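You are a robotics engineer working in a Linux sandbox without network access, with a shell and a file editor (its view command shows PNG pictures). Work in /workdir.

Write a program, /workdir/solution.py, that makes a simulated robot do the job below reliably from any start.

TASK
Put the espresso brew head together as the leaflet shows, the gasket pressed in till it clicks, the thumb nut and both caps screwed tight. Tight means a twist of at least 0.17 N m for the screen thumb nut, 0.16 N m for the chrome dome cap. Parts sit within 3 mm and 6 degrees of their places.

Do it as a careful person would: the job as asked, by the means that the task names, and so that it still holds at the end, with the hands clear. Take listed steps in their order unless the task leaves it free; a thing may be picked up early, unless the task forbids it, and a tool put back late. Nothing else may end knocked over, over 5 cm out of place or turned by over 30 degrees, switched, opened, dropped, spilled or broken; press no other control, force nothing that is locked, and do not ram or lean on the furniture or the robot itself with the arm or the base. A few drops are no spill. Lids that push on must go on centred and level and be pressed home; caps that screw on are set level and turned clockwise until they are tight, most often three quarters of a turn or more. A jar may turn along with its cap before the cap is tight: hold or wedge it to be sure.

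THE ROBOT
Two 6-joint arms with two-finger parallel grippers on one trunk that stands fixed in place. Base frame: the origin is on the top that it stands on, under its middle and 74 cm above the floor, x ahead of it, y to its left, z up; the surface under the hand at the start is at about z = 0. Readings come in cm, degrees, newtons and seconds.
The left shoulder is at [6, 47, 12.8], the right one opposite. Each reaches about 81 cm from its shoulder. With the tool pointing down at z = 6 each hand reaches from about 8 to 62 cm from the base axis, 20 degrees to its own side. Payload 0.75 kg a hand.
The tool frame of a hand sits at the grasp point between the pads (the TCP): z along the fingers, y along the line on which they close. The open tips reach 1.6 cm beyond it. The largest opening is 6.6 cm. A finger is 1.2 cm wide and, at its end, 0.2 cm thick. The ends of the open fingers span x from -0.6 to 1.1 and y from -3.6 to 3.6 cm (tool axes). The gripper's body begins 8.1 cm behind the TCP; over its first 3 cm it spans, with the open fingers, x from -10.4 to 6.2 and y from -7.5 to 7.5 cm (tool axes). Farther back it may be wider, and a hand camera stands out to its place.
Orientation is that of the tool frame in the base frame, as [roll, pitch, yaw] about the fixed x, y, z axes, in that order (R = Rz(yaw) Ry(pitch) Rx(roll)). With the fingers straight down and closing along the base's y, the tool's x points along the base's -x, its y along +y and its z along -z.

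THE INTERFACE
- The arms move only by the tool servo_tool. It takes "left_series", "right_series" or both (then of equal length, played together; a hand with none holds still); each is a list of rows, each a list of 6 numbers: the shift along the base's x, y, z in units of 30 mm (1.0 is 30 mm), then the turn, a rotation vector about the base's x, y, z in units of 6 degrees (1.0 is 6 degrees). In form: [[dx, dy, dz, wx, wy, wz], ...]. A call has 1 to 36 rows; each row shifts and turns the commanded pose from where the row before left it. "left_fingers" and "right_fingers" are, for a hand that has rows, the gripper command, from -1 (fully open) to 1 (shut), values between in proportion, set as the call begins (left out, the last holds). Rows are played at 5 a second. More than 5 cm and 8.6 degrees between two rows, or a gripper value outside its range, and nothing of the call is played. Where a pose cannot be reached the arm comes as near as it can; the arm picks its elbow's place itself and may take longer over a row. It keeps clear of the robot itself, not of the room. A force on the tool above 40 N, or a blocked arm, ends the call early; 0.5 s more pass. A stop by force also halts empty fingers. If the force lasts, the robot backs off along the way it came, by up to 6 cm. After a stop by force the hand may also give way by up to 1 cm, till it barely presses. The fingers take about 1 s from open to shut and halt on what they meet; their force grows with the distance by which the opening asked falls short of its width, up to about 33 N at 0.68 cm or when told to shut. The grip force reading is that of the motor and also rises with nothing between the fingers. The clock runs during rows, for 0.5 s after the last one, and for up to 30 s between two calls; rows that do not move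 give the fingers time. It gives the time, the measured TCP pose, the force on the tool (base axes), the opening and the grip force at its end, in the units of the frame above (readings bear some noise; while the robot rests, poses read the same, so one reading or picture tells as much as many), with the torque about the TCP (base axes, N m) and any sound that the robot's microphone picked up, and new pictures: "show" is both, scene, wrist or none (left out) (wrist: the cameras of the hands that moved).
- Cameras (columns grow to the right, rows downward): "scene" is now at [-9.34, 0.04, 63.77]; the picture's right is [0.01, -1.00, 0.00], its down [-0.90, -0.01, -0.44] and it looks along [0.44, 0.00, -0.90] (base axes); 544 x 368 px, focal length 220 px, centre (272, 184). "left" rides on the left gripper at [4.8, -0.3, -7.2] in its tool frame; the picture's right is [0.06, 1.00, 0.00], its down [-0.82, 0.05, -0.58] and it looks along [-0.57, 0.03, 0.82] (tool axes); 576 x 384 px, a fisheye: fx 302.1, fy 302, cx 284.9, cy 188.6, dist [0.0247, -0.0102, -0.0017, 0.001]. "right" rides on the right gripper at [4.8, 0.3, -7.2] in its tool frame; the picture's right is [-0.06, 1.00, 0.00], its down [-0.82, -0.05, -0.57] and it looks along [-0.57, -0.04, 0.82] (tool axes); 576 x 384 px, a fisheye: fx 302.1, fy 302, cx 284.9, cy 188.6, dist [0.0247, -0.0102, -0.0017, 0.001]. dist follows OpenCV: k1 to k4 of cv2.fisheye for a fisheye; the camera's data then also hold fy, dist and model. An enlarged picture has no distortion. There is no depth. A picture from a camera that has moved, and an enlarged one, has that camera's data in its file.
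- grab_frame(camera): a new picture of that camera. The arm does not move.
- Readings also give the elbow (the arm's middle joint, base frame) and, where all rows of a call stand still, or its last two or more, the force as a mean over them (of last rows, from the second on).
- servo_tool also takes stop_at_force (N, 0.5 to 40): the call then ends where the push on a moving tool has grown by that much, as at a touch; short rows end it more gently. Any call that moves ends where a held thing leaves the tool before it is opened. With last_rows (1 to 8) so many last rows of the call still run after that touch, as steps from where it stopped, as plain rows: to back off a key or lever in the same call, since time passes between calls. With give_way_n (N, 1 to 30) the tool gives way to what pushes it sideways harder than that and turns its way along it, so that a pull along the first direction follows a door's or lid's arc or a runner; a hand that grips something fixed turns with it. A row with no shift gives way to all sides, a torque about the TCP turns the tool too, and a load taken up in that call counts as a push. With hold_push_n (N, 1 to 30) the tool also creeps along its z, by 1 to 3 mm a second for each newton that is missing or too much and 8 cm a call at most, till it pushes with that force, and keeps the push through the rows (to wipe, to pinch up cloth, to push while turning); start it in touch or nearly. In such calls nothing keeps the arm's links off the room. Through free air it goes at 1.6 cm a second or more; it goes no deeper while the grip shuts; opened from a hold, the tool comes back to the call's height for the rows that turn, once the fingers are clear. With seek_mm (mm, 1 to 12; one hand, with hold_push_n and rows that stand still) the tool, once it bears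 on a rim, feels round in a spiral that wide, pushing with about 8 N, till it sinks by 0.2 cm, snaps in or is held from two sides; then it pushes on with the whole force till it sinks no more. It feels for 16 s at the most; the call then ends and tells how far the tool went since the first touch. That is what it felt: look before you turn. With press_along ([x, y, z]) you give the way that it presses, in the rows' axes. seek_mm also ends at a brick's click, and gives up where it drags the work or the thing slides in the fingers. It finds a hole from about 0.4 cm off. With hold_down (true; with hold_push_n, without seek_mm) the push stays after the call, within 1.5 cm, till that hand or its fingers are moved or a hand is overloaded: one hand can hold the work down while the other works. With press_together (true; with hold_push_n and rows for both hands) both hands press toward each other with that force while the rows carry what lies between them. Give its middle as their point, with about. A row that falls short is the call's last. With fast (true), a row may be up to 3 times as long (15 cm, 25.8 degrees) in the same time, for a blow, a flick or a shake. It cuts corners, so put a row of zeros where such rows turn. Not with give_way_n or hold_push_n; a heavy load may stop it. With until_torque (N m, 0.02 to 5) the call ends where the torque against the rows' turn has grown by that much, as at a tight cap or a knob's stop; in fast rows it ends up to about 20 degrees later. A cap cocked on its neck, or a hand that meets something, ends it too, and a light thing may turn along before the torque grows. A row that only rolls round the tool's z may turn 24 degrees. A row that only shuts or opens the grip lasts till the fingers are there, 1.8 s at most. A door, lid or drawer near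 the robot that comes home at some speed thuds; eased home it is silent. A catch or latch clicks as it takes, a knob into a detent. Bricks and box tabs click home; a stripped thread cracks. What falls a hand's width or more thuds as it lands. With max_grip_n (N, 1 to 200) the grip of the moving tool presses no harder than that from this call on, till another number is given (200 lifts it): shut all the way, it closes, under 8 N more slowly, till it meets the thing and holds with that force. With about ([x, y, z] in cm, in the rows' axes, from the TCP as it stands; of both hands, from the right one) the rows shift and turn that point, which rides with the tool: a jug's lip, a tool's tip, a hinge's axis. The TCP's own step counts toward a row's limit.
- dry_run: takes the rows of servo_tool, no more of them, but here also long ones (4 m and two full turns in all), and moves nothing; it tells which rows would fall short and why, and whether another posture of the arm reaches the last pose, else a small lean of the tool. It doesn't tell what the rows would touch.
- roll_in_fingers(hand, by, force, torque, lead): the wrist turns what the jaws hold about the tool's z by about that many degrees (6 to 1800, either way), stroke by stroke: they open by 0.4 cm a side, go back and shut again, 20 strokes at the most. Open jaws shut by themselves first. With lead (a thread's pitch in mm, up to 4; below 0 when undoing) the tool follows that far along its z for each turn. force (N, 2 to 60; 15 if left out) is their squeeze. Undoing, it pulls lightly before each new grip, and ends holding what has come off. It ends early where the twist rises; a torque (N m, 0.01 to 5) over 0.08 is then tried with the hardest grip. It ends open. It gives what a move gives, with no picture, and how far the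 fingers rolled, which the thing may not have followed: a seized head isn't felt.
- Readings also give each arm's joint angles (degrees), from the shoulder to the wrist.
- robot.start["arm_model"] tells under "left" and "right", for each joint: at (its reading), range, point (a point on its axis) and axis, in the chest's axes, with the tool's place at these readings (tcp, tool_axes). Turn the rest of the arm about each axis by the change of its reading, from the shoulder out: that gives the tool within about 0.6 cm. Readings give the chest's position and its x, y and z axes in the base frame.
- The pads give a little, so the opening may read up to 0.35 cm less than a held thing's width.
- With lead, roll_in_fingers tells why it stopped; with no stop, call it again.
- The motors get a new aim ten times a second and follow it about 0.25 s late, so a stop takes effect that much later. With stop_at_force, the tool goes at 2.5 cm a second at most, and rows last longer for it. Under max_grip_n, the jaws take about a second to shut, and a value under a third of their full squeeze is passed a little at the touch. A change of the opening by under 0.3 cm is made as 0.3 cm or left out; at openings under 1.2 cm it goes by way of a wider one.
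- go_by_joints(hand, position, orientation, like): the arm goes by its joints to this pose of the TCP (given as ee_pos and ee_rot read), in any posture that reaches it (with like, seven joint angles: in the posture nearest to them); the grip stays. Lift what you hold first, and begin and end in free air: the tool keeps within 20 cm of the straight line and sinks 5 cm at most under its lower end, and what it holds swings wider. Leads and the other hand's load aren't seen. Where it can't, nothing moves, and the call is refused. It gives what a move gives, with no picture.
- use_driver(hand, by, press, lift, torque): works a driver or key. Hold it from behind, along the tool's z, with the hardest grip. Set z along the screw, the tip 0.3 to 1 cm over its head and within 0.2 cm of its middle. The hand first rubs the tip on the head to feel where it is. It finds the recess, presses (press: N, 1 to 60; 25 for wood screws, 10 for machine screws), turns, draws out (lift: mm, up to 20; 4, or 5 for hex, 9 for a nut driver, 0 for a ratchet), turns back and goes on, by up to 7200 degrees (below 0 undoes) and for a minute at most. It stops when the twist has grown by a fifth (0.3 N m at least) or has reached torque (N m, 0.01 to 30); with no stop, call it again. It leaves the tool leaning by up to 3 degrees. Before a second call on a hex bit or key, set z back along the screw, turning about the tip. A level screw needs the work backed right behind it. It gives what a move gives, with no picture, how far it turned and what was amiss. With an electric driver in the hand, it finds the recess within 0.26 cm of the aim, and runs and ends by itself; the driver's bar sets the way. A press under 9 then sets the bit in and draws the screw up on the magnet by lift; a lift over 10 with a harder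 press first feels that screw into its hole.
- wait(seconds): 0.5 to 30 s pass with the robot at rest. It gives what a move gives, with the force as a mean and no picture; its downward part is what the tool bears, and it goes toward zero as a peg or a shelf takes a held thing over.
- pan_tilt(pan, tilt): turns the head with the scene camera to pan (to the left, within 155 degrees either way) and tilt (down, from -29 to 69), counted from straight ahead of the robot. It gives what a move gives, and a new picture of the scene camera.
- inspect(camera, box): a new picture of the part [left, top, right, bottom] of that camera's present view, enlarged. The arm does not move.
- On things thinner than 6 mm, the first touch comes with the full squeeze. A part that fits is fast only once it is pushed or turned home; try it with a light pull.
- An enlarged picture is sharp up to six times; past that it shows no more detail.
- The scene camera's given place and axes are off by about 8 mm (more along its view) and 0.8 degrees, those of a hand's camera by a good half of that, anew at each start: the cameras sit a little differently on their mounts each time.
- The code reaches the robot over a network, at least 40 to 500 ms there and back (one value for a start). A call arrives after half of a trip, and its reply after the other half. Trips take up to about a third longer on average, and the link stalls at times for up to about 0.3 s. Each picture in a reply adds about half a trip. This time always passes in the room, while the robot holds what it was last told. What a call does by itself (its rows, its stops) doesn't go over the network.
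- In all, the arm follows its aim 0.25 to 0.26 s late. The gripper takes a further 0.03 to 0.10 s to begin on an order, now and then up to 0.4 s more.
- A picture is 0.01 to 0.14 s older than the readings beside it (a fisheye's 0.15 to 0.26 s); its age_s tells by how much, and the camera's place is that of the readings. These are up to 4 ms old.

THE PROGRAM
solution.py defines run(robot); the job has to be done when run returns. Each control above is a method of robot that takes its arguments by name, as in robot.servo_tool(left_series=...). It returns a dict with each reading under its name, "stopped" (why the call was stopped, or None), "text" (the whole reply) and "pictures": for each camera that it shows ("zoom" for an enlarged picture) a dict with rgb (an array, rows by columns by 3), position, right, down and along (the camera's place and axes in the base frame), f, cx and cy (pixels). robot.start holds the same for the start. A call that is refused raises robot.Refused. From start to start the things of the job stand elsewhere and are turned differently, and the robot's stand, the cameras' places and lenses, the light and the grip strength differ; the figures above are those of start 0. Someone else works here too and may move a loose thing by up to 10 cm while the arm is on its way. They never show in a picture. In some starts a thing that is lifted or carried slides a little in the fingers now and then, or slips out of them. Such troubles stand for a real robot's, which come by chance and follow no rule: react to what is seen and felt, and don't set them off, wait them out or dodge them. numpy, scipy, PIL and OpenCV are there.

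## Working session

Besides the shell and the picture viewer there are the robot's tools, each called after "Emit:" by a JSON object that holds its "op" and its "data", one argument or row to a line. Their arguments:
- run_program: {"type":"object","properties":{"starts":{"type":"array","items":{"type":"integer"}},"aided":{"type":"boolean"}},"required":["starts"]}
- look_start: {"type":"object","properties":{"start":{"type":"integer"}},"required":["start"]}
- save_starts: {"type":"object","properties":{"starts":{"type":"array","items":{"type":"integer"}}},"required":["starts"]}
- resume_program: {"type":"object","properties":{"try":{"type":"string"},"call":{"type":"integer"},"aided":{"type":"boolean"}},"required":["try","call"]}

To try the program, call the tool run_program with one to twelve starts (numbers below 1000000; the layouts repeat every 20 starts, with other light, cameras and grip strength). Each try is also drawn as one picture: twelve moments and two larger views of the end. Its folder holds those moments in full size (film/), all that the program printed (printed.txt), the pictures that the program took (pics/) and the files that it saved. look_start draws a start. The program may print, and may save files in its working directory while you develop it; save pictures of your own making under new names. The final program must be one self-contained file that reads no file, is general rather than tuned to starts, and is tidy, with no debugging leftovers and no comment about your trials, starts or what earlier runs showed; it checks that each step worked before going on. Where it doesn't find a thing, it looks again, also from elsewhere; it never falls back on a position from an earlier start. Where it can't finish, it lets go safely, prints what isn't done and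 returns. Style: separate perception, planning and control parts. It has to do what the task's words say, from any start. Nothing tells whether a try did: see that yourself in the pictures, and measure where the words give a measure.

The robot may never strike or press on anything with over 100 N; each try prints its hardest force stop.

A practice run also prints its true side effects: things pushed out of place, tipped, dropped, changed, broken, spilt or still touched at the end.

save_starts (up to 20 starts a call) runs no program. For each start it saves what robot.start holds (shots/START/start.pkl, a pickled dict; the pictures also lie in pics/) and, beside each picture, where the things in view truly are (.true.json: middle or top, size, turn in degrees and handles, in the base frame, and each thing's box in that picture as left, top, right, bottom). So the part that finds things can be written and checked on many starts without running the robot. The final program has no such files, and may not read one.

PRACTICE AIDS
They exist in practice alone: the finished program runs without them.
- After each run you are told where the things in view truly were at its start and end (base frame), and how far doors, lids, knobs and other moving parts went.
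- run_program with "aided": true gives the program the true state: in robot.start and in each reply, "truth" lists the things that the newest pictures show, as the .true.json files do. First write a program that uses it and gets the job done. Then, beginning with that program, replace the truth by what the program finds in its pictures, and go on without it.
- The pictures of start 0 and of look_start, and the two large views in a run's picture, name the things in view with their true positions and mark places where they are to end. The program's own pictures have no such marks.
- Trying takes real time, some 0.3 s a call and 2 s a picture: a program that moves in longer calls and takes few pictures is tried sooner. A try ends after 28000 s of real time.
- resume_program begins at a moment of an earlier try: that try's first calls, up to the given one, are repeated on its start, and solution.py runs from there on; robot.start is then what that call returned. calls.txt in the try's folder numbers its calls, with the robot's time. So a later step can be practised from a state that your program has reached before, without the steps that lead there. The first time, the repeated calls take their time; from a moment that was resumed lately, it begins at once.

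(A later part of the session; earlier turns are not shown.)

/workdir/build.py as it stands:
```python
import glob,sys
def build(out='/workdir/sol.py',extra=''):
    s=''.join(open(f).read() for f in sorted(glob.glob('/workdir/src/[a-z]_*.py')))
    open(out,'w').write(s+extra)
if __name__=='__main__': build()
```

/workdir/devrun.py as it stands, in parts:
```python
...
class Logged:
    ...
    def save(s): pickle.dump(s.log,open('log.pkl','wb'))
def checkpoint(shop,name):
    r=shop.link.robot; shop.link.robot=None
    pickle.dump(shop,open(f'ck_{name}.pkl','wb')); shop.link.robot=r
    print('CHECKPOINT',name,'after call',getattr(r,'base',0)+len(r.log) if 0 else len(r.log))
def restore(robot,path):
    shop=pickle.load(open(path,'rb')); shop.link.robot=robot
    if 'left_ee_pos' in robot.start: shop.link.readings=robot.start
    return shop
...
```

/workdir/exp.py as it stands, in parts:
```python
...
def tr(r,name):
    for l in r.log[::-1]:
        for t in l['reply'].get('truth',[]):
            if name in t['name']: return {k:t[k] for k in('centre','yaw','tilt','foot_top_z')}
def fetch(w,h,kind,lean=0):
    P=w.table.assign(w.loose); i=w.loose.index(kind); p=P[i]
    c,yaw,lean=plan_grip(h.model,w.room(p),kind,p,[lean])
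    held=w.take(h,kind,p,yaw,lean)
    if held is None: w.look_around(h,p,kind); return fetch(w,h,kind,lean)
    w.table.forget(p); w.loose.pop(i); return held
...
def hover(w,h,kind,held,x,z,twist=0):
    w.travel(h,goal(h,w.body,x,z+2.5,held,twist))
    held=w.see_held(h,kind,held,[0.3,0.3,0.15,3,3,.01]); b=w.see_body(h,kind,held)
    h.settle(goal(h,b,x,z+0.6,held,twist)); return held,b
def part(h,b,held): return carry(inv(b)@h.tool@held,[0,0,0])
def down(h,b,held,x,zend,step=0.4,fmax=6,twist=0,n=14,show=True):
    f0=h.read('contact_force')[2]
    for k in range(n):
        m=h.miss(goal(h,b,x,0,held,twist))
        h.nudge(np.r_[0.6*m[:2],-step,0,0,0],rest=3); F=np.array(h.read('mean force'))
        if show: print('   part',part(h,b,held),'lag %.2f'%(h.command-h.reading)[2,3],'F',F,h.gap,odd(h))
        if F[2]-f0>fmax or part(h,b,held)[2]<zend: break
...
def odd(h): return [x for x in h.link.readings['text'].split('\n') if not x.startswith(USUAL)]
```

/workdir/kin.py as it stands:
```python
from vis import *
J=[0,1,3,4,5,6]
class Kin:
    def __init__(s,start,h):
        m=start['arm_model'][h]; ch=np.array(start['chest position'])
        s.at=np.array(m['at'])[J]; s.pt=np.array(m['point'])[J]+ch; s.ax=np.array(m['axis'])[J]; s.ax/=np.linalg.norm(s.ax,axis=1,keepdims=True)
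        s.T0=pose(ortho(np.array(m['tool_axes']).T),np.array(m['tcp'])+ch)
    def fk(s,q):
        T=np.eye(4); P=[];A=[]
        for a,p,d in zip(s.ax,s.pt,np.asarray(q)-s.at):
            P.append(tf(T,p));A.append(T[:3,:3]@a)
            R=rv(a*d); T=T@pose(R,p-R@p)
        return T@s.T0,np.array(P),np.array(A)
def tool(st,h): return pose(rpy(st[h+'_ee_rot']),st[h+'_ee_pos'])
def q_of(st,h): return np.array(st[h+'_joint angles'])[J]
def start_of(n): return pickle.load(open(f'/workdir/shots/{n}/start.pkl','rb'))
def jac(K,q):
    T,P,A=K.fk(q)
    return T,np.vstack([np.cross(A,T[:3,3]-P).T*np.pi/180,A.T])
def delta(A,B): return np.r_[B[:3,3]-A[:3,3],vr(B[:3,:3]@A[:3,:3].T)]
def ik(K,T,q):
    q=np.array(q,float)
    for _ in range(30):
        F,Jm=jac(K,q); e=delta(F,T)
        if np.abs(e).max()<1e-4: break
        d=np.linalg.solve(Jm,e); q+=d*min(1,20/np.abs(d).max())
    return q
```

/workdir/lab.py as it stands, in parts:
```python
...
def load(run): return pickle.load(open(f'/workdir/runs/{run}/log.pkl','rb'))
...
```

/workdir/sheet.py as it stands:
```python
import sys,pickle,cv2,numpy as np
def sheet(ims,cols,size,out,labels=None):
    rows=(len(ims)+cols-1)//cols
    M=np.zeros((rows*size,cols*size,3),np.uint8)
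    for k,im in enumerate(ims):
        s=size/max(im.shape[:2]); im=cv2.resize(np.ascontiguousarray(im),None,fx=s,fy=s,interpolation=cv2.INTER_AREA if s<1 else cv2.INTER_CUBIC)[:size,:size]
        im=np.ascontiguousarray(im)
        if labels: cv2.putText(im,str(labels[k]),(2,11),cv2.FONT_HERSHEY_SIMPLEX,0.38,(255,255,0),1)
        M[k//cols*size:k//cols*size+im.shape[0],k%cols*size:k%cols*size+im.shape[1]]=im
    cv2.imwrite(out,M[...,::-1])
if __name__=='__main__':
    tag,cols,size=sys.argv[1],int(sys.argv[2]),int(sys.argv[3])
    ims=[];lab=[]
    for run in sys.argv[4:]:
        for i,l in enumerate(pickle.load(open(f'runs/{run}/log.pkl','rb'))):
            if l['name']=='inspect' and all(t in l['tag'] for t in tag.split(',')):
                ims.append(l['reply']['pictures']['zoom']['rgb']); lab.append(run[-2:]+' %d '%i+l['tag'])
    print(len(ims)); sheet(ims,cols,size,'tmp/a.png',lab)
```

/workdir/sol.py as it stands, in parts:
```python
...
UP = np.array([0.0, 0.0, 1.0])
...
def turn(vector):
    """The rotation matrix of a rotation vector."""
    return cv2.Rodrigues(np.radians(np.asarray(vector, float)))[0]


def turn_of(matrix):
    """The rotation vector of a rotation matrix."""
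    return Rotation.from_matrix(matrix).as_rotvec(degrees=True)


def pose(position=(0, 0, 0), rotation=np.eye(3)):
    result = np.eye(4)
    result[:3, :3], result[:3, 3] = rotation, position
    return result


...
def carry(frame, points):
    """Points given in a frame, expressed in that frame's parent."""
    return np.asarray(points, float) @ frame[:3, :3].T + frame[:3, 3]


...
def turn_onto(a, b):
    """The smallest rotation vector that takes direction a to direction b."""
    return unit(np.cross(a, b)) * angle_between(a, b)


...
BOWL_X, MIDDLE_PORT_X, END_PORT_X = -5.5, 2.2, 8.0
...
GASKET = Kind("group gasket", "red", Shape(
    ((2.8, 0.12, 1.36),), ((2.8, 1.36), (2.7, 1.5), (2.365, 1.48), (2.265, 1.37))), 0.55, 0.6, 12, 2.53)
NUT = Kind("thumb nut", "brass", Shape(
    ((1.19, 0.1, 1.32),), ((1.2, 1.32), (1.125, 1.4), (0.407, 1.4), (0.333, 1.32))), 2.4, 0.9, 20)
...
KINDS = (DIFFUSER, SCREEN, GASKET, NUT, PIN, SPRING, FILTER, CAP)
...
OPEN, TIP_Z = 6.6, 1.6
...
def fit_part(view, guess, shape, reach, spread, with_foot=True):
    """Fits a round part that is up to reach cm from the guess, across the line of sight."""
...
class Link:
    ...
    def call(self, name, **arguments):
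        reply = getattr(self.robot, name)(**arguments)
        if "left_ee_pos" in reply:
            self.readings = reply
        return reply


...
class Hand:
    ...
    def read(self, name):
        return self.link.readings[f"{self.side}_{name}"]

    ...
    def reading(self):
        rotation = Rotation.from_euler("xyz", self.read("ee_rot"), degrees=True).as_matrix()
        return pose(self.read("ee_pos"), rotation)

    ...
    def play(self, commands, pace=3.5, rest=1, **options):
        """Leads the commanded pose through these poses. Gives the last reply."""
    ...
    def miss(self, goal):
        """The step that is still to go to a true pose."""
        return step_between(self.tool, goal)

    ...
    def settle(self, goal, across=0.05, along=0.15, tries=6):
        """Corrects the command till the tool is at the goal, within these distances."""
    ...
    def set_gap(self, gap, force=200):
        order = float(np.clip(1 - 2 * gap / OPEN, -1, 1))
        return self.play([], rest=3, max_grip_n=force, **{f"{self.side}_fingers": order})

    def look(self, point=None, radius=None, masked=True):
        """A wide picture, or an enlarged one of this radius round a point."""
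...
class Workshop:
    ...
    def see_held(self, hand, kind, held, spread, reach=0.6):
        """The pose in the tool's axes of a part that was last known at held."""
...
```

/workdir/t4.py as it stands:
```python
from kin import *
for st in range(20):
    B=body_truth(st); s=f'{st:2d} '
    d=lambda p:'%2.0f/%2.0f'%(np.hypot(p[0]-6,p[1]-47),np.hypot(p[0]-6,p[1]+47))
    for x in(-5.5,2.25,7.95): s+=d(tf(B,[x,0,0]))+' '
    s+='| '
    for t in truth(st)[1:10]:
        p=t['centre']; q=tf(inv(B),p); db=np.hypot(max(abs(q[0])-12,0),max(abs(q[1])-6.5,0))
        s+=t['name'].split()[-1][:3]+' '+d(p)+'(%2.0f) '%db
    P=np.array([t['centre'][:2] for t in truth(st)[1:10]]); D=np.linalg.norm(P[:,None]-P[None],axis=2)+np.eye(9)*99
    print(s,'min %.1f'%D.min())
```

View /workdir/start0/pics/000_scene.png

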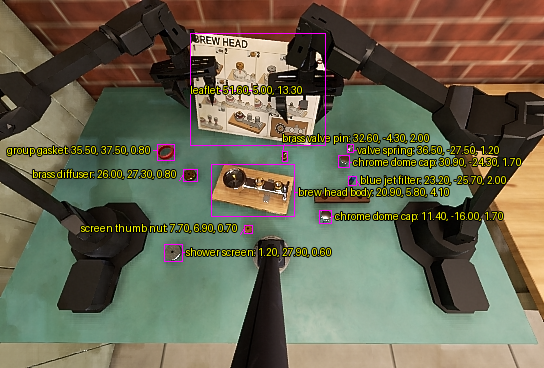

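```bash
cd /workdir && python3 t4.py; ls runs/016_start11; cat runs/016_start11/printed.txt | tail -40; python3 -c "
import json
d=json.load(open('shots/11/pics/000_scene.true.json'))
for t in d['things']: print(t)
"
```

```text
 0 39/60 46/53 51/47 | dif 28/77(10) scr 20/75(18) pin 58/50( 7) spr 81/36(23) fil 75/27(18) gas 31/90(22) nut 40/54( 7) cap 76/34(18) cap 63/31(11)  min 6.4
 1 57/44 62/45 66/46 | dif 35/60(13) scr 55/66(15) pin 81/14(23) spr 80/44( 7) fil 59/35( 9) gas 28/81(30) nut 38/69(18) cap 73/24(13) cap 75/32( 8)  min 10.6
 2 55/53 58/46 61/40 | dif 37/57(18) scr 33/72(15) pin 89/16(23) spr 73/23(14) fil 66/30( 8) gas 32/84(24) nut 27/69(21) cap 78/31( 9) cap 78/16(21)  min 7.2
 3 52/45 51/51 51/55 | dif 46/79(18) scr 24/79(22) pin 87/46(29) spr 75/45(17) fil 71/55(13) gas 35/81(19) nut 43/71( 9) cap 90/25(31) cap 70/29(11)  min 9.2
 4 57/47 64/41 70/36 | dif 40/78(23) scr 29/73(23) pin 91/44(17) spr 85/40(10) fil 73/22(11) gas 41/63(11) nut 48/47(11) cap 66/51( 5) cap 92/31(18)  min 6.9
 5 55/65 60/58 65/54 | dif 37/83(16) scr 18/83(27) pin 90/35(26) spr 83/13(34) fil 65/35(14) gas 31/70(15) nut 62/83(11) cap 61/42( 9) cap 75/48( 6)  min 7.3
 6 61/52 60/46 59/42 | dif 33/63(19) scr 41/85(27) pin 88/13(24) spr 73/23(12) fil 90/18(25) gas 44/61(10) nut 36/74(21) cap 86/35(20) cap 50/45( 9)  min 5.4
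 7 66/45 58/50 53/55 | dif 26/70(21) scr 30/95(37) pin 68/28(13) spr 75/35( 4) fil 57/39(10) gas 30/86(29) nut 35/71(16) cap 80/18(18) cap 45/52( 8)  min 8.6
 8 72/41 66/47 61/52 | dif 40/58(15) scr 42/80(26) pin 90/22(16) spr 61/37(11) fil 79/28( 5) gas 46/65(12) nut 37/58(24) cap 55/44( 9) cap 96/23(22)  min 6.0
 9 50/53 54/57 57/60 | dif 28/69(14) scr 29/75(17) pin 61/44( 5) spr 68/51( 6) fil 87/38(28) gas 46/49( 8) nut 42/77(14) cap 82/29(27) cap 78/48(16)  min 9.0
10 43/58 49/50 54/45 | dif 27/75(11) scr 24/72( 9) pin 84/26(24) spr 75/31(15) fil 68/42( 8) gas 36/94(29) nut 63/59(17) cap 92/38(31) cap 69/25(16)  min 7.7
11 50/49 53/52 56/55 | dif 25/69(18) scr 31/84(27) pin 62/32(14) spr 95/28(37) fil 69/46( 6) gas 40/63( 7) nut 43/52( 4) cap 69/27(15) cap 81/32(22)  min 11.8
12 50/47 47/54 45/59 | dif 35/73( 9) scr 32/84(19) pin 65/53(14) spr 79/16(22) fil 63/33( 5) gas 21/73(20) nut 57/62( 8) cap 83/31(25) cap 72/44(19)  min 10.1
13 69/40 68/35 67/32 | dif 44/55(17) scr 60/51( 5) pin 93/21(20) spr 75/20(15) fil 81/30( 6) gas 33/71(32) nut 24/71(37) cap 49/48(11) cap 83/23(10)  min 7.1
14 50/50 55/51 59/52 | dif 33/66( 9) scr 30/75(18) pin 90/23(30) spr 69/28(16) fil 70/39( 8) gas 42/71(13) nut 27/86(29) cap 85/35(20) cap 63/31(13)  min 8.5
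15 51/51 55/43 59/38 | dif 61/60(10) scr 29/82(23) pin 88/27(22) spr 70/56(17) fil 79/38(18) gas 50/73(17) nut 32/71(12) cap 87/46(29) cap 88/35(25)  min 8.0
16 63/44 57/52 53/57 | dif 47/51( 8) scr 39/63( 6) pin 83/19(20) spr 70/25(14) fil 77/45( 8) gas 27/78(21) nut 33/63(16) cap 79/27(13) cap 88/28(19)  min 8.0
17 44/55 50/54 55/53 | dif 29/65(11) scr 35/71(10) pin 66/37(10) spr 74/35(15) fil 93/13(39) gas 43/90(30) nut 20/74(15) cap 83/42(22) cap 72/42(10)  min 6.5
18 55/60 47/64 42/67 | dif 18/76(21) scr 16/84(22) pin 77/48(16) spr 83/19(32) fil 72/49(11) gas 25/75(12) nut 38/86(11) cap 74/41(15) cap 65/31(25)  min 5.1
19 55/51 47/56 41/61 | dif 33/77( 9) scr 36/91(23) pin 78/42(16) spr 60/35(15) fil 75/61(17) gas 52/75(16) nut 23/85(20) cap 94/43(32) cap 92/36(31)  min 7.0
calls.txt
ck_gasket.pkl
ck_pressed.pkl
film
film.png
log.pkl
pics
printed.txt
solution.py
   gap 0.46 10.3 expected top [ 0.19 -2.54  0.94]
   held group gasket [0.88] top [ 0.31 -2.5   0.93] axis [ 0.07 -0.18]
   held group gasket [0.88] top [ 0.28 -2.49  0.93] axis [ 0.62 -0.07]
   held group gasket [0.87] top [ 0.28 -2.5   0.93] axis [ 0.64 -0.09]
   body [0.81 0.84] [np.int64(96), np.int64(514)] [-0.11  0.02  0.03  0.21 -0.04  0.09] sd [0.01 0.01 0.01 0.1  0.06 0.04]
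   part [-5.51 -0.05  7.78] lag -0.32 F [-0.9   2.69  0.35] 0.44 []
   part [-5.48 -0.16  7.59] lag -0.43 F [ 0.43 -1.44  1.4 ] 0.44 []
   part [-5.51 -0.07  7.17] lag -0.31 F [ 0.48 -1.2   1.39] 0.44 []
   part [-5.5  -0.09  6.98] lag -0.43 F [ 0.31 -1.45  1.2 ] 0.44 []
   part [-5.51 -0.    6.62] lag -0.36 F [ 0.46 -1.38  1.22] 0.44 []
   part [-5.52  0.07  6.24] lag -0.28 F [ 0.48 -1.42  1.24] 0.44 []
{'centre': [22.3, -0.4, 6.1], 'yaw': -150.0, 'tilt': 0, 'foot_top_z': [5.3, 6.8]}
CHECKPOINT gasket after call 38
   part [-5.52 -0.05  8.19] lag 0.71 F [ 2.26 -5.81  0.82] 4.85 []
   part [-5.54  0.01  7.9 ] lag 0.60 F [ 1.67 -4.93  0.49] 4.85 []
   part [-5.54  0.04  7.43] lag 0.67 F [ 1.94 -5.06  0.26] 4.85 []
   part [-5.52  0.02  7.29] lag 0.41 F [ 1.76 -4.95  0.19] 4.85 []
   part [-5.51  0.01  7.02] lag 0.28 F [ 1.37 -3.7   0.72] 4.85 []
   part [-5.52 -0.07  6.82] lag 0.08 F [ 0.87 -3.    0.73] 4.85 []
   part [-5.49 -0.05  6.72] lag -0.22 F [ 1.25 -4.06  7.74] 4.85 []
   part [-5.49 -0.07  6.72] lag -0.62 F [ 0.38 -2.48 10.51] 4.85 []
   part [-5.51 -0.08  6.72] lag -1.02 F [ 0.26 -1.4  13.26] 4.85 []
   part [-5.51 -0.1   6.72] lag -1.42 F [-0.39  0.5  16.29] 4.85 []
   part [-5.51 -0.1   6.73] lag -1.83 F [-1.    2.35 19.23] 4.85 []
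   part [-5.51 -0.11  6.72] lag -2.22 F [-2.05  5.02 23.61] 4.85 []
   part [-5.55 -0.17  6.64] lag -2.54 F [-2.55  8.45 27.49] 4.83 ['heard: snap']
   part [-5.53 -0.24  6.64] lag -2.94 F [-2.75  8.48 32.75] 4.85 []
{'centre': [22.3, -0.5, 6.0], 'yaw': -148.0, 'tilt': 0, 'foot_top_z': [5.2, 6.7]}
{'centre': [22.3, -0.5, 6.0], 'yaw': -148.0, 'tilt': 0, 'foot_top_z': [5.2, 6.7]}
CHECKPOINT pressed after call 62
{'name': 'brew head body', 'centre': [27.8, -0.7, 4.1], 'size': [24.0, 13.0, 8.1], 'yaw': -2.0, 'tilt': 0, 'foot_top_z': [0.0, 8.1], 'box': [219, 159, 285, 229]}
{'name': 'brass diffuser', 'centre': [5.8, 21.6, 0.8], 'size': [4.0, 3.8, 1.6], 'yaw': 27.0, 'tilt': 0, 'foot_top_z': [0.0, 1.6], 'box': [184, 263, 201, 280]}
{'name': 'shower screen', 'centre': [33.6, 32.6, 0.6], 'size': [4.4, 4.4, 1.2], 'yaw': 30.0, 'tilt': 0, 'foot_top_z': [0.0, 1.2], 'box': [122, 203, 139, 216]}
{'name': 'brass valve pin', 'centre': [3.8, -14.7, 2.0], 'size': [1.8, 1.8, 4.0], 'yaw': 13.0, 'tilt': 0, 'foot_top_z': [0.0, 4.0], 'box': [327, 231, 334, 244]}
{'name': 'valve spring', 'centre': [33.5, -44.2, 1.2], 'size': [1.8, 1.7, 2.4], 'yaw': 122.0, 'tilt': 0, 'foot_top_z': [0.0, 2.4], 'box': [372, 148, 378, 157]}
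{'name': 'blue jet filter', 'centre': [37.4, -13.9, 2.0], 'size': [1.4, 1.4, 4.0], 'yaw': 141.0, 'tilt': 0, 'foot_top_z': [0.0, 4.0], 'box': [279, 157, 284, 169]}
{'name': 'group gasket', 'centre': [27.3, 12.7, 0.8], 'size': [5.6, 5.5, 1.5], 'yaw': -135.0, 'tilt': 0, 'foot_top_z': [0.0, 1.5], 'box': [195, 199, 216, 216]}
{'name': 'screen thumb nut', 'centre': [11.5, 4.5, 0.7], 'size': [2.4, 2.3, 1.4], 'yaw': 24.0, 'tilt': 0, 'foot_top_z': [0.0, 1.4], 'box': [246, 234, 256, 243]}
{'name': 'chrome dome cap', 'centre': [13.4, -21.5, 1.7], 'size': [3.2, 3.2, 3.3], 'yaw': 108.0, 'tilt': 0, 'foot_top_z': [0.0, 3.3], 'box': [332, 201, 345, 217]}
{'name': 'chrome dome cap', 'centre': [32.9, -29.3, 1.7], 'size': [3.2, 3.2, 3.3], 'yaw': -153.0, 'tilt': 0, 'foot_top_z': [0.0, 3.3], 'box': [328, 156, 339, 170]}
{'name': 'leaflet', 'centre': [57.5, -5.9, 13.3], 'size': [42.0, 19.3, 26.5], 'yaw': -93.0, 'tilt': 0, 'foot_top_z': [0.0, 26.5], 'box': [161, 51, 306, 166]}
```

```bash
cd /workdir && python3 build.py && cat > solution.py <<'EOF'
import sys; sys.path.insert(0,'/workdir')
from exp import *
def run(robot):
    r=Logged(robot)
    try:
        w=restore(r,'/workdir/runs/016_start11/ck_pressed.pkl'); h=w.hands[0]
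        w.loose=[[k for k in KINDS if k.name==x.name][0] for x in w.loose]
        for s in w.table.spots: s.kind=[k for k in KINDS if k.name==s.kind.name][0]
        print([k.name for k in w.loose], w.fitted)
        w.fitted=[(np.array([BOWL_X,0,5.2]),GASKET.shape)]
        held=fetch(w,h,NUT); held,b=hover(w,h,NUT,held,BOWL_X,8.1)
        down(h,b,held,BOWL_X,6.9,0.3,7); h.look(carry(b,[BOWL_X,0,8]),3); print(tr(r,'nut')); w.b=b; w.held=held
        held=w.see_held(h,NUT,held,[0.3,0.3,0.3,3,3,.01]); print(part(h,b,held))
        checkpoint(w,'nut')
        print(h.link.readings['text'])
    finally: r.save()
EOF
```

```text
(no output)
```

Emit:
{"op": "resume_program", "data": {
  "try": "016_start11",
  "call": 163,
  "aided": true
}}

```text
start 11: the program ran to its end; ended at 280 s after 29 calls; force stops 0; side effects: brew nut is still touched; picture: runs/017_start11/film.png
truly, at the start (base frame, cm): brew head body middle [27.8, -0.7, 4.1], turned -2.0 degrees; brass diffuser middle [5.8, 21.6, 0.8], turned 27.0 degrees; shower screen middle [33.6, 32.6, 0.6], turned 30.0 degrees; brass valve pin middle [3.8, -14.7, 2.0], turned 13.0 degrees; valve spring middle [33.5, -44.2, 1.2], turned 122.0 degrees; blue jet filter middle [37.4, -13.9, 2.0], turned 141.0 degrees; group gasket middle [27.3, 12.7, 0.8], turned -135.0 degrees; screen thumb nut middle [11.5, 4.5, 0.7], turned 24.0 degrees; chrome dome cap middle [13.4, -21.5, 1.7], turned 108.0 degrees; chrome dome cap middle [32.9, -29.3, 1.7], turned -153.0 degrees; leaflet middle [57.5, -5.9, 13.3], turned -93.0 degrees
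truly, at the end (base frame, cm): brew head body middle [27.8, -0.7, 4.1], turned -2.0 degrees; shower screen middle [22.3, -0.5, 6.4], turned -12.0 degrees; brass valve pin middle [3.8, -14.7, 2.0], turned 13.0 degrees; valve spring middle [33.5, -44.2, 1.2], turned 122.0 degrees; blue jet filter middle [37.4, -13.9, 2.0], turned 141.0 degrees; group gasket middle [22.3, -0.5, 6.0], turned -148.0 degrees; screen thumb nut middle [22.3, -0.5, 8.3], turned 36.0 degrees; chrome dome cap middle [13.4, -21.5, 1.7], turned 108.0 degrees; chrome dome cap middle [32.9, -29.3, 1.7], turned -153.0 degrees; leaflet middle [57.5, -5.9, 13.3], turned -93.0 degrees
['thumb nut', 'valve pin', 'valve spring', 'jet filter', 'dome cap', 'dome cap'] [(array([-5.5,  0. ,  5.2]), Shape(drums=((2.0, 0.12, 1.46),), rims=((2.0, 1.46), (1.9, 1.6), (0.435, 1.6), (0.355, 1.42)))), (array([-5.5,  0. ,  5.8]), Shape(drums=((2.2, 0.05, 1.12),), rims=((2.2, 1.12), (2.165, 1.2), (0.375, 1.22))))]
   gap 2.23 17.7 expected top [ 0.17 -0.01  0.51]
   held thumb nut [0.72] top [ 0.18 -0.    0.51] axis [ 0.16 -0.09]
   held thumb nut [0.72] top [ 0.17 -0.    0.54] axis [0.29 0.09]
   held thumb nut [0.73] top [ 0.16 -0.    0.55] axis [ 0.68 -0.29]
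   body [0.85 0.86] [np.int64(101), np.int64(491)] [-0.1   0.02  0.02  0.17  0.    0.08] sd [0.01 0.01 0.01 0.1  0.07 0.04]
   part [-5.45 -0.15  8.47] lag -0.22 F [ 0.35 -1.46  0.79] 2.23 []
   part [-5.53  0.    8.01] lag -0.06 F [ 0.99 -2.55  0.75] 2.23 []
   part [-5.5  -0.06  7.89] lag -0.24 F [ 0.52 -1.99  0.95] 2.23 []
   part [-5.54  0.03  7.51] lag -0.15 F [ 0.72 -2.35  2.36] 2.23 []
   part [-5.54  0.03  7.51] lag -0.45 F [-0.13 -0.14  7.32] 2.23 []
{'centre': [22.3, -0.5, 8.3], 'yaw': 36.0, 'tilt': 0, 'foot_top_z': [7.6, 9.0]}
   held thumb nut [0.78] top [ 0.18 -0.01  0.54] axis [ 0.72 -0.31]
[-5.55  0.05  7.51]
CHECKPOINT nut after call 29
time_s: 279.5
left_ee_pos: [22.36, -0.78, 9.82]
left_ee_rot: [180.0, -0.6, 105.9]
left_contact_force: [0.3, -0.2, 8.8]
left_mean force: [-0.13, -0.14, 7.32]
left_torque: [0.1, 0.11, 0.04]
left_finger_gap: 2.23
left_gripper_force: 17.7
left_joint angles: [71.1, 32.6, 0.0, 67.2, -0.1, 80.9, -3.0]
left_elbow: [12.8, 26.99, 34.91]
right_ee_pos: [25.87, -46.23, 28.69]
right_ee_rot: [-179.2, -1.1, -177.8]
right_contact_force: [0.1, -0.7, 0.1]
right_mean force: [-0.13, 0.09, -0.11]
right_torque: [0.02, 0.0, 0.02]
right_finger_gap: 6.59
right_gripper_force: 0.1
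right_joint angles: [3.0, -28.3, 0.0, 105.6, -0.8, 103.9, 0.6]
right_elbow: [-2.99, -47.49, 42.0]
left joints allow a turn about the tool's z of: [170.0, -170.0]
chest position: [-0.02, 0.0, 12.8]
chest axes: [[1.0, 0.0, 0.0001], [0.0, 1.0, 0.0], [-0.0001, 0.0, 1.0]]
```

```bash
cd /workdir && cat > solution.py <<'EOF'
import sys; sys.path.insert(0,'/workdir')
from exp import *
def run(robot):
    r=Logged(robot)
    try:
        w=restore(r,'/workdir/runs/017_start11/ck_nut.pkl'); h=w.hands[0]; b=w.b; held=w.held
        for k in range(4):
            rep=w.link.call('roll_in_fingers',hand='left',by=180,force=20,torque=0.25,lead=3)
            h.command=h.reading
            print(odd(h), h.read('torque'), h.read('contact_force'),h.gap, part(h,b,held), h.read('joint angles')[-1], h.link.readings['time_s'])
            h.look(carry(b,[BOWL_X,0,8]),3); print(tr(r,'nut'))
    finally: r.save()
EOF
```

```text
(no output)
```

Emit:
{"op": "resume_program", "data": {
  "try": "017_start11",
  "call": 192,
  "aided": true
}}

```text
start 11: the program ran to its end; ended at 356 s after 8 calls; force stops 0; side effects: none; picture: runs/018_start11/film.png
truly, at the start (base frame, cm): brew head body middle [27.8, -0.7, 4.1], turned -2.0 degrees; brass diffuser middle [5.8, 21.6, 0.8], turned 27.0 degrees; shower screen middle [33.6, 32.6, 0.6], turned 30.0 degrees; brass valve pin middle [3.8, -14.7, 2.0], turned 13.0 degrees; valve spring middle [33.5, -44.2, 1.2], turned 122.0 degrees; blue jet filter middle [37.4, -13.9, 2.0], turned 141.0 degrees; group gasket middle [27.3, 12.7, 0.8], turned -135.0 degrees; screen thumb nut middle [11.5, 4.5, 0.7], turned 24.0 degrees; chrome dome cap middle [13.4, -21.5, 1.7], turned 108.0 degrees; chrome dome cap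 middle [32.9, -29.3, 1.7], turned -153.0 degrees; leaflet middle [57.5, -5.9, 13.3], turned -93.0 degrees
truly, at the end (base frame, cm): brew head body middle [27.8, -0.7, 4.1], turned -2.0 degrees; shower screen middle [22.3, -0.5, 6.4], turned -12.0 degrees; brass valve pin middle [3.8, -14.7, 2.0], turned 13.0 degrees; valve spring middle [33.5, -44.2, 1.2], turned 122.0 degrees; blue jet filter middle [37.4, -13.9, 2.0], turned 141.0 degrees; group gasket middle [22.3, -0.5, 6.0], turned -148.0 degrees; screen thumb nut middle [22.3, -0.5, 8.1], turned 33.0 degrees; chrome dome cap middle [13.4, -21.5, 1.7], turned 108.0 degrees; chrome dome cap middle [32.9, -29.3, 1.7], turned -153.0 degrees; leaflet middle [57.5, -5.9, 13.3], turned -93.0 degrees
['fingers rolled: 180.0', 'strokes: 3'] [-0.02, -0.02, 0.0] [0.6, -1.7, -0.9] 3.51 [-5.45  0.16  7.21] -129.7 295.9
{'centre': [22.3, -0.5, 8.2], 'yaw': -142.0, 'tilt': 0, 'foot_top_z': [7.5, 8.9]}
['fingers rolled: 180.0', 'strokes: 3'] [0.11, -0.03, 0.0] [0.4, -2.0, 0.5] 3.61 [-5.7   0.36  6.8 ] -9.6 320.8
{'centre': [22.3, -0.5, 8.2], 'yaw': 35.0, 'tilt': 0, 'foot_top_z': [7.5, 8.9]}
['fingers rolled: 180.0', 'strokes: 3'] [0.04, 0.05, 0.02] [1.1, 1.2, -0.3] 3.53 [-5.57  0.16  7.01] -8.9 338.4
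{'centre': [22.3, -0.4, 8.1], 'yaw': -146.0, 'tilt': 0, 'foot_top_z': [7.4, 8.8]}
['fingers rolled: 180.0', 'strokes: 3'] [0.07, 0.05, 0.05] [-1.1, 1.3, -0.4] 3.51 [-5.55  0.14  6.99] -8.6 356.0
{'centre': [22.3, -0.5, 8.1], 'yaw': 33.0, 'tilt': 0, 'foot_top_z': [7.4, 8.8]}
```

```bash
cd /workdir && cat > solution.py <<'EOF'
import sys; sys.path.insert(0,'/workdir')
from exp import *
def run(robot):
    r=Logged(robot)
    try:
        w=restore(r,'/workdir/runs/017_start11/ck_nut.pkl'); h=w.hands[0]; b=w.b; held=w.held
        for k in range(6):
            rep=w.link.call('roll_in_fingers',hand='left',by=720,force=20,torque=0.25,lead=1)
            h.command=h.reading
            print(odd(h), h.read('torque'), h.read('contact_force'),h.gap, part(h,b,held), h.read('joint angles')[-1], h.link.readings['time_s'])
            h.look(carry(b,[BOWL_X,0,8]),3); print(tr(r,'nut'))
    finally: r.save()
EOF
```

```text
(no output)
```

Emit:
{"op": "resume_program", "data": {
  "try": "017_start11",
  "call": 192,
  "aided": true
}}

```text
start 11: the program ran to its end; ended at 479 s after 12 calls; force stops 0; side effects: brew screen is still touched; brew nut is still touched; picture: runs/019_start11/film.png
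truly, at the start (base frame, cm): brew head body middle [27.8, -0.7, 4.1], turned -2.0 degrees; brass diffuser middle [5.8, 21.6, 0.8], turned 27.0 degrees; shower screen middle [33.6, 32.6, 0.6], turned 30.0 degrees; brass valve pin middle [3.8, -14.7, 2.0], turned 13.0 degrees; valve spring middle [33.5, -44.2, 1.2], turned 122.0 degrees; blue jet filter middle [37.4, -13.9, 2.0], turned 141.0 degrees; group gasket middle [27.3, 12.7, 0.8], turned -135.0 degrees; screen thumb nut middle [11.5, 4.5, 0.7], turned 24.0 degrees; chrome dome cap middle [13.4, -21.5, 1.7], turned 108.0 degrees; chrome dome cap middle [32.9, -29.3, 1.7], turned -153.0 degrees; leaflet middle [57.5, -5.9, 13.3], turned -93.0 degrees
truly, at the end (base frame, cm): brew head body middle [27.8, -0.7, 4.1], turned -3.0 degrees; shower screen middle [22.3, -0.4, 6.5], turned 0.0 degrees; brass valve pin middle [3.8, -14.7, 2.0], turned 13.0 degrees; valve spring middle [33.5, -44.2, 1.2], turned 122.0 degrees; blue jet filter middle [37.4, -13.9, 2.0], turned 141.0 degrees; group gasket middle [22.3, -0.4, 6.0], turned -148.0 degrees; screen thumb nut middle [22.3, -0.4, 7.8], turned 51.0 degrees; chrome dome cap middle [13.4, -21.5, 1.7], turned 108.0 degrees; chrome dome cap middle [32.9, -29.3, 1.7], turned -153.0 degrees; leaflet middle [57.5, -5.9, 13.3], turned -93.0 degrees
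['fingers rolled: 363.0', 'strokes: 9'] [0.06, 0.04, 0.0] [1.0, 0.2, 0.0] 3.51 [-5.45  0.    8.21] -151.3 340.3
{'centre': [22.3, -0.5, 8.2], 'yaw': 30.0, 'tilt': 0, 'foot_top_z': [7.5, 8.9]}
['fingers rolled: 720.0', 'strokes: 5'] [0.02, -0.02, 0.01] [0.5, -0.9, 0.6] 5.5 [-5.22  0.13  6.59] -149.9 397.8
{'centre': [22.3, -0.4, 8.0], 'yaw': 36.0, 'tilt': 0, 'foot_top_z': [7.3, 8.7]}
['fingers rolled: 720.0', 'strokes: 5'] [-0.04, 0.02, -0.01] [-0.2, -0.3, 0.1] 3.51 [-5.41  0.22  6.61] -148.1 447.5
{'centre': [22.3, -0.4, 7.8], 'yaw': 36.0, 'tilt': 0, 'foot_top_z': [7.1, 8.5]}
['fingers rolled: 0.0', 'strokes: 0', 'stopped: the grip shut on nothing'] [-0.08, 0.14, 0.06] [-1.9, 1.0, -1.7] 3.0 [-6.6   0.25  6.57] 31.9 474.5
{'centre': [22.3, -0.4, 7.8], 'yaw': 50.0, 'tilt': 0, 'foot_top_z': [7.1, 8.5]}
['fingers rolled: 0.0', 'strokes: 0', 'stopped: the jaws are shut, and hold nothing'] [-0.09, 0.15, 0.09] [-2.5, 1.5, -0.1] 3.0 [-6.6   0.25  6.57] 31.9 476.8
{'centre': [22.3, -0.4, 7.8], 'yaw': 50.0, 'tilt': 0, 'foot_top_z': [7.1, 8.5]}
['fingers rolled: 0.0', 'strokes: 0', 'stopped: the jaws are shut, and hold nothing'] [-0.1, 0.15, 0.06] [-1.9, 1.2, -0.6] 3.0 [-6.61  0.26  6.57] 31.9 479.1
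{'centre': [22.3, -0.4, 7.8], 'yaw': 51.0, 'tilt': 0, 'foot_top_z': [7.1, 8.5]}
```

```bash
cd /workdir && python3 sheet.py "" 3 340 019_start11
```

```text
6
```

View /workdir/tmp/a.png

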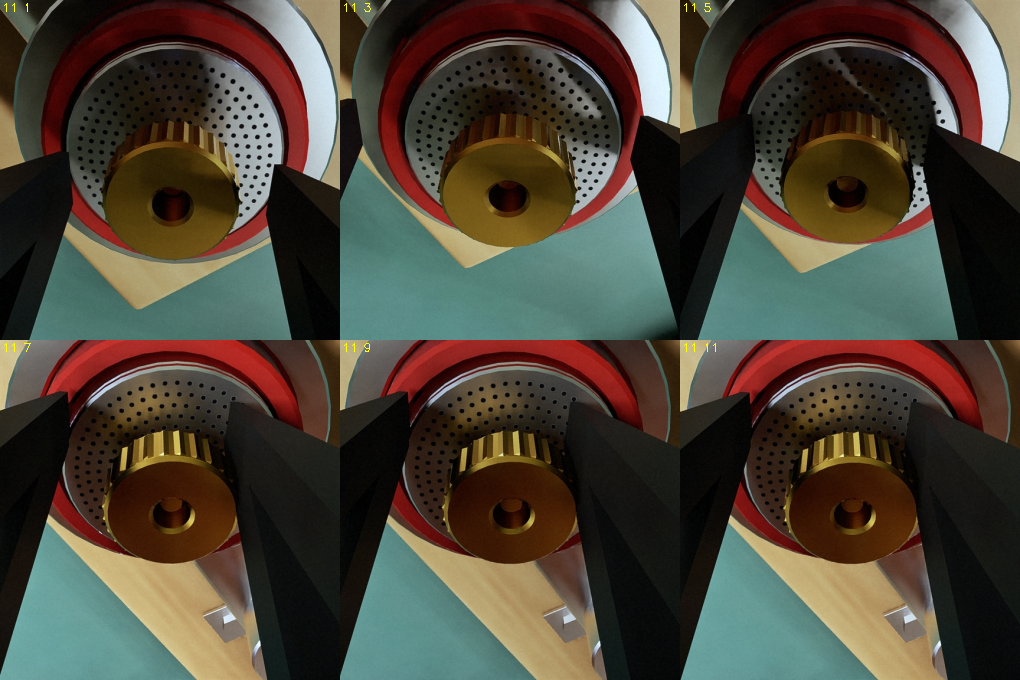

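```bash
cd /workdir && cat >> exp.py <<'EOF'
def roll(h,deg,step=8,**o):
    n=int(abs(deg)/step)+1
    return h.play([h.command@pose((0,0,0),turn(UP*deg*k/n)) for k in range(1,n+1)],**o)
def j6(h): return h.read('joint angles')[-1]
def twistlag(h): return turn_of(h.reading[:3,:3].T@h.command[:3,:3])[2]
def stroke(w,h,r,kind,b,x,z,force,torque,name,depth=None):
    h.set_gap(kind.width+1.0)
    roll(h,-140-j6(h))
    p=carry(b,[x,0,z])
    view=h.look(p+UP*kind.shape.height/2,kind.shape.radius+1.0); cam=h.camera
    fit=fit_part(view,inv(cam)@pose(p,b[:3,:3]),kind.shape,0.5,[0.3,0.3,0.3,0.4,0.4,0.01],False)
    seen=(cam@fit.frame)[:3,3]; loc=carry(inv(b),seen)
    T=h.tool; R=turn(turn_onto(T[:3,2],-b[:3,2]))@T[:3,:3]
    g=pose(seen+b[:3,2]*(kind.shape.height-(depth or kind.depth)+TIP_Z),R)
    ok=h.settle(g,0.08,0.15); m=h.miss(g)
    h.set_gap(0,force); a0=j6(h); gap=h.gap
    roll(h,140-j6(h),until_torque=torque)
    print('  match %.2f'%fit.matches[0],'seen',loc,'miss',m,'gap',gap,h.gap,'rolled %.0f'%(j6(h)-a0),'T',h.read('torque'),'F',h.read('contact_force'),odd(h),tr(r,name),'t',h.link.readings['time_s'])
    return loc[2]
EOF
cat > solution.py <<'EOF'
import sys; sys.path.insert(0,'/workdir')
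from exp import *
def run(robot):
    r=Logged(robot)
    try:
        w=restore(r,'/workdir/runs/017_start11/ck_nut.pkl'); h=w.hands[0]; b=w.b; held=w.held
        a=j6(h); roll(h,140-j6(h),until_torque=0.25); print(a,j6(h),h.read('torque'),odd(h))
        z=7.55
        for k in range(10):
            z=stroke(w,h,r,NUT,b,BOWL_X,z,20,0.25,'nut')
            if h.link.readings['stopped']: break
        h.look(carry(b,[BOWL_X,0,8]),3); print(tr(r,'nut'))
        checkpoint(w,'nut2')
    finally: r.save()
EOF
```

```text
(no output)
```

Emit:
{"op": "resume_program", "data": {
  "try": "017_start11",
  "call": 192,
  "aided": true
}}

```text
start 11: the program ran to its end; ended at 378 s after 93 calls; force stops 0; side effects: brew nut is still touched; picture: runs/020_start11/film.png
truly, at the start (base frame, cm): brew head body middle [27.8, -0.7, 4.1], turned -2.0 degrees; brass diffuser middle [5.8, 21.6, 0.8], turned 27.0 degrees; shower screen middle [33.6, 32.6, 0.6], turned 30.0 degrees; brass valve pin middle [3.8, -14.7, 2.0], turned 13.0 degrees; valve spring middle [33.5, -44.2, 1.2], turned 122.0 degrees; blue jet filter middle [37.4, -13.9, 2.0], turned 141.0 degrees; group gasket middle [27.3, 12.7, 0.8], turned -135.0 degrees; screen thumb nut middle [11.5, 4.5, 0.7], turned 24.0 degrees; chrome dome cap middle [13.4, -21.5, 1.7], turned 108.0 degrees; chrome dome cap middle [32.9, -29.3, 1.7], turned -153.0 degrees; leaflet middle [57.5, -5.9, 13.3], turned -93.0 degrees
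truly, at the end (base frame, cm): brew head body middle [27.8, -0.7, 4.1], turned -2.0 degrees; shower screen middle [22.3, -0.5, 6.4], turned -12.0 degrees; brass valve pin middle [3.8, -14.7, 2.0], turned 13.0 degrees; valve spring middle [33.5, -44.2, 1.2], turned 122.0 degrees; blue jet filter middle [37.4, -13.9, 2.0], turned 141.0 degrees; group gasket middle [22.3, -0.5, 6.0], turned -148.0 degrees; screen thumb nut middle [22.3, -0.5, 8.2], turned -136.0 degrees; chrome dome cap middle [13.4, -21.5, 1.7], turned 108.0 degrees; chrome dome cap middle [32.9, -29.3, 1.7], turned -153.0 degrees; leaflet middle [57.5, -5.9, 13.3], turned -93.0 degrees
2], 'yaw': -134.0, 'tilt': 0, 'foot_top_z': [7.5, 9.0]} t 322.6
  match 0.76 seen [-5.58  0.09  7.5 ] miss [-0.01  0.04  0.12 -0.36 -0.01 -0.  ] gap 2.21 2.21 rolled 0 T [-0.12, 0.2, 0.02] F [-0.4, 3.6, -0.4] ['left hand out of reach, approached as far as the arm can: row 1 (row 1: joint 6 at its end (1 is at the shoulder); short by 0.1 cm and 8.0 degrees)'] {'centre': [22.3, -0.5, 8.2], 'yaw': -135.0, 'tilt': 0, 'foot_top_z': [7.5, 9.0]} t 327.6
  match 0.80 seen [-5.56  0.1   7.5 ] miss [ 0.15 -0.25  0.34 -1.16  0.08 -0.4 ] gap 2.23 2.23 rolled 0 T [0.06, 0.01, 0.04] F [1.6, -2.9, -1.4] ['left hand out of reach, approached as far as the arm can: row 1 (row 1: joint 6 at its end (1 is at the shoulder); short by 0.1 cm and 8.0 degrees)'] {'centre': [22.3, -0.5, 8.3], 'yaw': -135.0, 'tilt': 0, 'foot_top_z': [7.5, 9.0]} t 338.8
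  match 0.77 seen [-5.56  0.1   7.49] miss [ 0.02  0.04 -0.14 -0.39  0.31 -0.  ] gap 2.21 2.21 rolled 0 T [0.0, 0.12, 0.04] F [2.2, -1.2, -0.1] ['left hand out of reach, approached as far as the arm can: row 1 (row 1: joint 6 at its end (1 is at the shoulder); short by 0.1 cm and 8.0 degrees)'] {'centre': [22.3, -0.5, 8.2], 'yaw': -135.0, 'tilt': 0, 'foot_top_z': [7.5, 9.0]} t 344.6
  match 0.77 seen [-5.59  0.07  7.49] miss [ 0.   -0.08 -0.05 -0.31  0.12 -0.1 ] gap 2.21 2.21 rolled 0 T [-0.08, -0.02, 0.01] F [0.3, -1.7, -2.1] ['left hand out of reach, approached as far as the arm can: row 1 (row 1: joint 6 at its end (1 is at the shoulder); short by 0.1 cm and 8.0 degrees)'] {'centre': [22.3, -0.5, 8.3], 'yaw': -135.0, 'tilt': 0, 'foot_top_z': [7.6, 9.0]} t 354.7
  match 0.79 seen [-5.57  0.1   7.5 ] miss [ 0.01  0.03 -0.33 -0.09  0.11 -0.  ] gap 2.21 2.21 rolled 0 T [-0.07, -0.05, 0.01] F [-0.3, 1.2, -0.1] ['left hand out of reach, approached as far as the arm can: row 1 (row 1: joint 6 at its end (1 is at the shoulder); short by 0.1 cm and 8.0 degrees)'] {'centre': [22.3, -0.5, 8.2], 'yaw': -135.0, 'tilt': 0, 'foot_top_z': [7.5, 9.0]} t 366.2
  match 0.79 seen [-5.57  0.1   7.46] miss [-0.04  0.16 -0.24  0.5   0.26 -0.11] gap 2.21 2.21 rolled 0 T [0.02, -0.07, 0.02] F [0.5, 0.9, 0.8] ['left hand out of reach, approached as far as the arm can: row 1 (row 1: joint 6 at its end (1 is at the shoulder); short by 0.1 cm and 8.0 degrees)'] {'centre': [22.3, -0.5, 8.2], 'yaw': -136.0, 'tilt': 0, 'foot_top_z': [7.5, 8.9]} t 377.6
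{'centre': [22.3, -0.5, 8.2], 'yaw': -136.0, 'tilt': 0, 'foot_top_z': [7.5, 8.9]}
CHECKPOINT nut2 after call 93
```

```bash
cd /workdir && sed -i "s/def j6(h): return h.read('joint angles')\[-1\]/def j6(h): return -h.read('joint angles')[-1]/" exp.py
```

```text
(no output)
```

Emit:
{"op": "resume_program", "data": {
  "try": "017_start11",
  "call": 192,
  "aided": true
}}

```text
start 11: the program ran to its end; ended at 476 s after 88 calls; force stops 0; side effects: brew nut is still touched; picture: runs/021_start11/film.png
truly, at the start (base frame, cm): brew head body middle [27.8, -0.7, 4.1], turned -2.0 degrees; brass diffuser middle [5.8, 21.6, 0.8], turned 27.0 degrees; shower screen middle [33.6, 32.6, 0.6], turned 30.0 degrees; brass valve pin middle [3.8, -14.7, 2.0], turned 13.0 degrees; valve spring middle [33.5, -44.2, 1.2], turned 122.0 degrees; blue jet filter middle [37.4, -13.9, 2.0], turned 141.0 degrees; group gasket middle [27.3, 12.7, 0.8], turned -135.0 degrees; screen thumb nut middle [11.5, 4.5, 0.7], turned 24.0 degrees; chrome dome cap middle [13.4, -21.5, 1.7], turned 108.0 degrees; chrome dome cap middle [32.9, -29.3, 1.7], turned -153.0 degrees; leaflet middle [57.5, -5.9, 13.3], turned -93.0 degrees
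truly, at the end (base frame, cm): brew head body middle [27.6, -0.3, 4.1], turned -5.0 degrees; shower screen middle [22.1, 0.2, 6.4], turned -148.0 degrees; brass valve pin middle [3.8, -14.7, 2.0], turned 13.0 degrees; valve spring middle [33.5, -44.2, 1.2], turned 122.0 degrees; blue jet filter middle [37.4, -13.9, 2.0], turned 141.0 degrees; group gasket middle [22.2, 0.2, 6.0], turned -150.0 degrees; screen thumb nut middle [22.2, 0.2, 7.7], turned -2.0 degrees; chrome dome cap middle [13.4, -21.5, 1.7], turned 108.0 degrees; chrome dome cap middle [32.9, -29.3, 1.7], turned -153.0 degrees; leaflet middle [57.5, -5.9, 13.3], turned -93.0 degrees
3.0 138.8 [-0.22, 0.1, 0.04] []
  match 0.79 seen [-5.53  0.12  7.47] miss [-0.01  0.02 -0.03 -0.24 -0.07 -0.04] gap 2.29 2.21 rolled 280 T [-0.12, -0.12, 0.0] F [0.3, -1.0, -3.9] [] {'centre': [22.2, -0.1, 8.2], 'yaw': -26.0, 'tilt': 0, 'foot_top_z': [7.5, 8.9]} t 309.4
  match 0.74 seen [-5.63  0.42  7.42] miss [ 0.01 -0.    0.05  0.51 -0.03 -0.31] gap 2.29 2.21 rolled 282 T [-0.04, -0.15, 0.02] F [-0.2, -1.0, 0.6] [] {'centre': [22.2, -0.1, 8.1], 'yaw': 46.0, 'tilt': 0, 'foot_top_z': [7.4, 8.8]} t 332.0
  match 0.76 seen [-5.62  0.42  7.32] miss [ 0.    0.01 -0.13  0.02  0.04  0.01] gap 2.29 2.27 rolled 281 T [-0.03, -0.01, 0.05] F [-2.5, 5.1, -0.1] [] {'centre': [22.2, -0.1, 8.0], 'yaw': 124.0, 'tilt': 0, 'foot_top_z': [7.3, 8.7]} t 358.7
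  match 0.74 seen [-5.63  0.42  7.25] miss [ 0.05 -0.05  0.14 -0.5  -0.2  -0.  ] gap 2.31 2.21 rolled 281 T [-0.22, -0.05, 0.06] F [0.2, -0.8, -10.7] [] {'centre': [22.2, 0.2, 8.0], 'yaw': -136.0, 'tilt': 0, 'foot_top_z': [7.2, 8.7]} t 385.5
  match 0.83 seen [-5.72  0.73  7.16] miss [-0.07  0.26 -0.22  0.88  0.36 -0.01] gap 2.23 2.23 rolled 280 T [-0.17, 0.05, 0.04] F [0.2, 1.5, -1.0] [] {'centre': [22.2, 0.2, 7.9], 'yaw': -59.0, 'tilt': 0, 'foot_top_z': [7.2, 8.6]} t 412.5
  match 0.82 seen [-5.73  0.72  7.11] miss [-0.04 -0.02  0.13  0.05  0.14  0.  ] gap 2.31 2.29 rolled 281 T [-0.04, -0.13, 0.05] F [-1.9, 5.5, -1.0] [] {'centre': [22.2, 0.2, 7.8], 'yaw': 19.0, 'tilt': 0, 'foot_top_z': [7.1, 8.5]} t 434.3
  match 0.77 seen [-5.74  0.71  7.03] miss [-0.01 -0.02 -0.04 -0.21  0.02  0.  ] gap 2.31 2.31 rolled 281 T [-0.07, -0.04, 0.03] F [-1.3, 3.8, -0.4] [] {'centre': [22.2, 0.2, 7.7], 'yaw': 99.0, 'tilt': 0, 'foot_top_z': [7.0, 8.4]} t 454.8
  match 0.79 seen [-5.74  0.71  6.94] miss [ 0.06 -0.02 -0.28 -0.28 -0.17 -0.  ] gap 2.27 2.25 rolled 83 T [-0.01, 0.02, -0.03] F [-0.7, 1.4, 1.0] ['stopped in row 12 (left hand): the torque grew by the amount asked; the commanded pose is now the measured one'] {'centre': [22.2, 0.2, 7.7], 'yaw': -2.0, 'tilt': 0, 'foot_top_z': [7.0, 8.4]} t 476.1
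{'centre': [22.2, 0.2, 7.7], 'yaw': -2.0, 'tilt': 0, 'foot_top_z': [7.0, 8.4]}
CHECKPOINT nut2 after call 88
```

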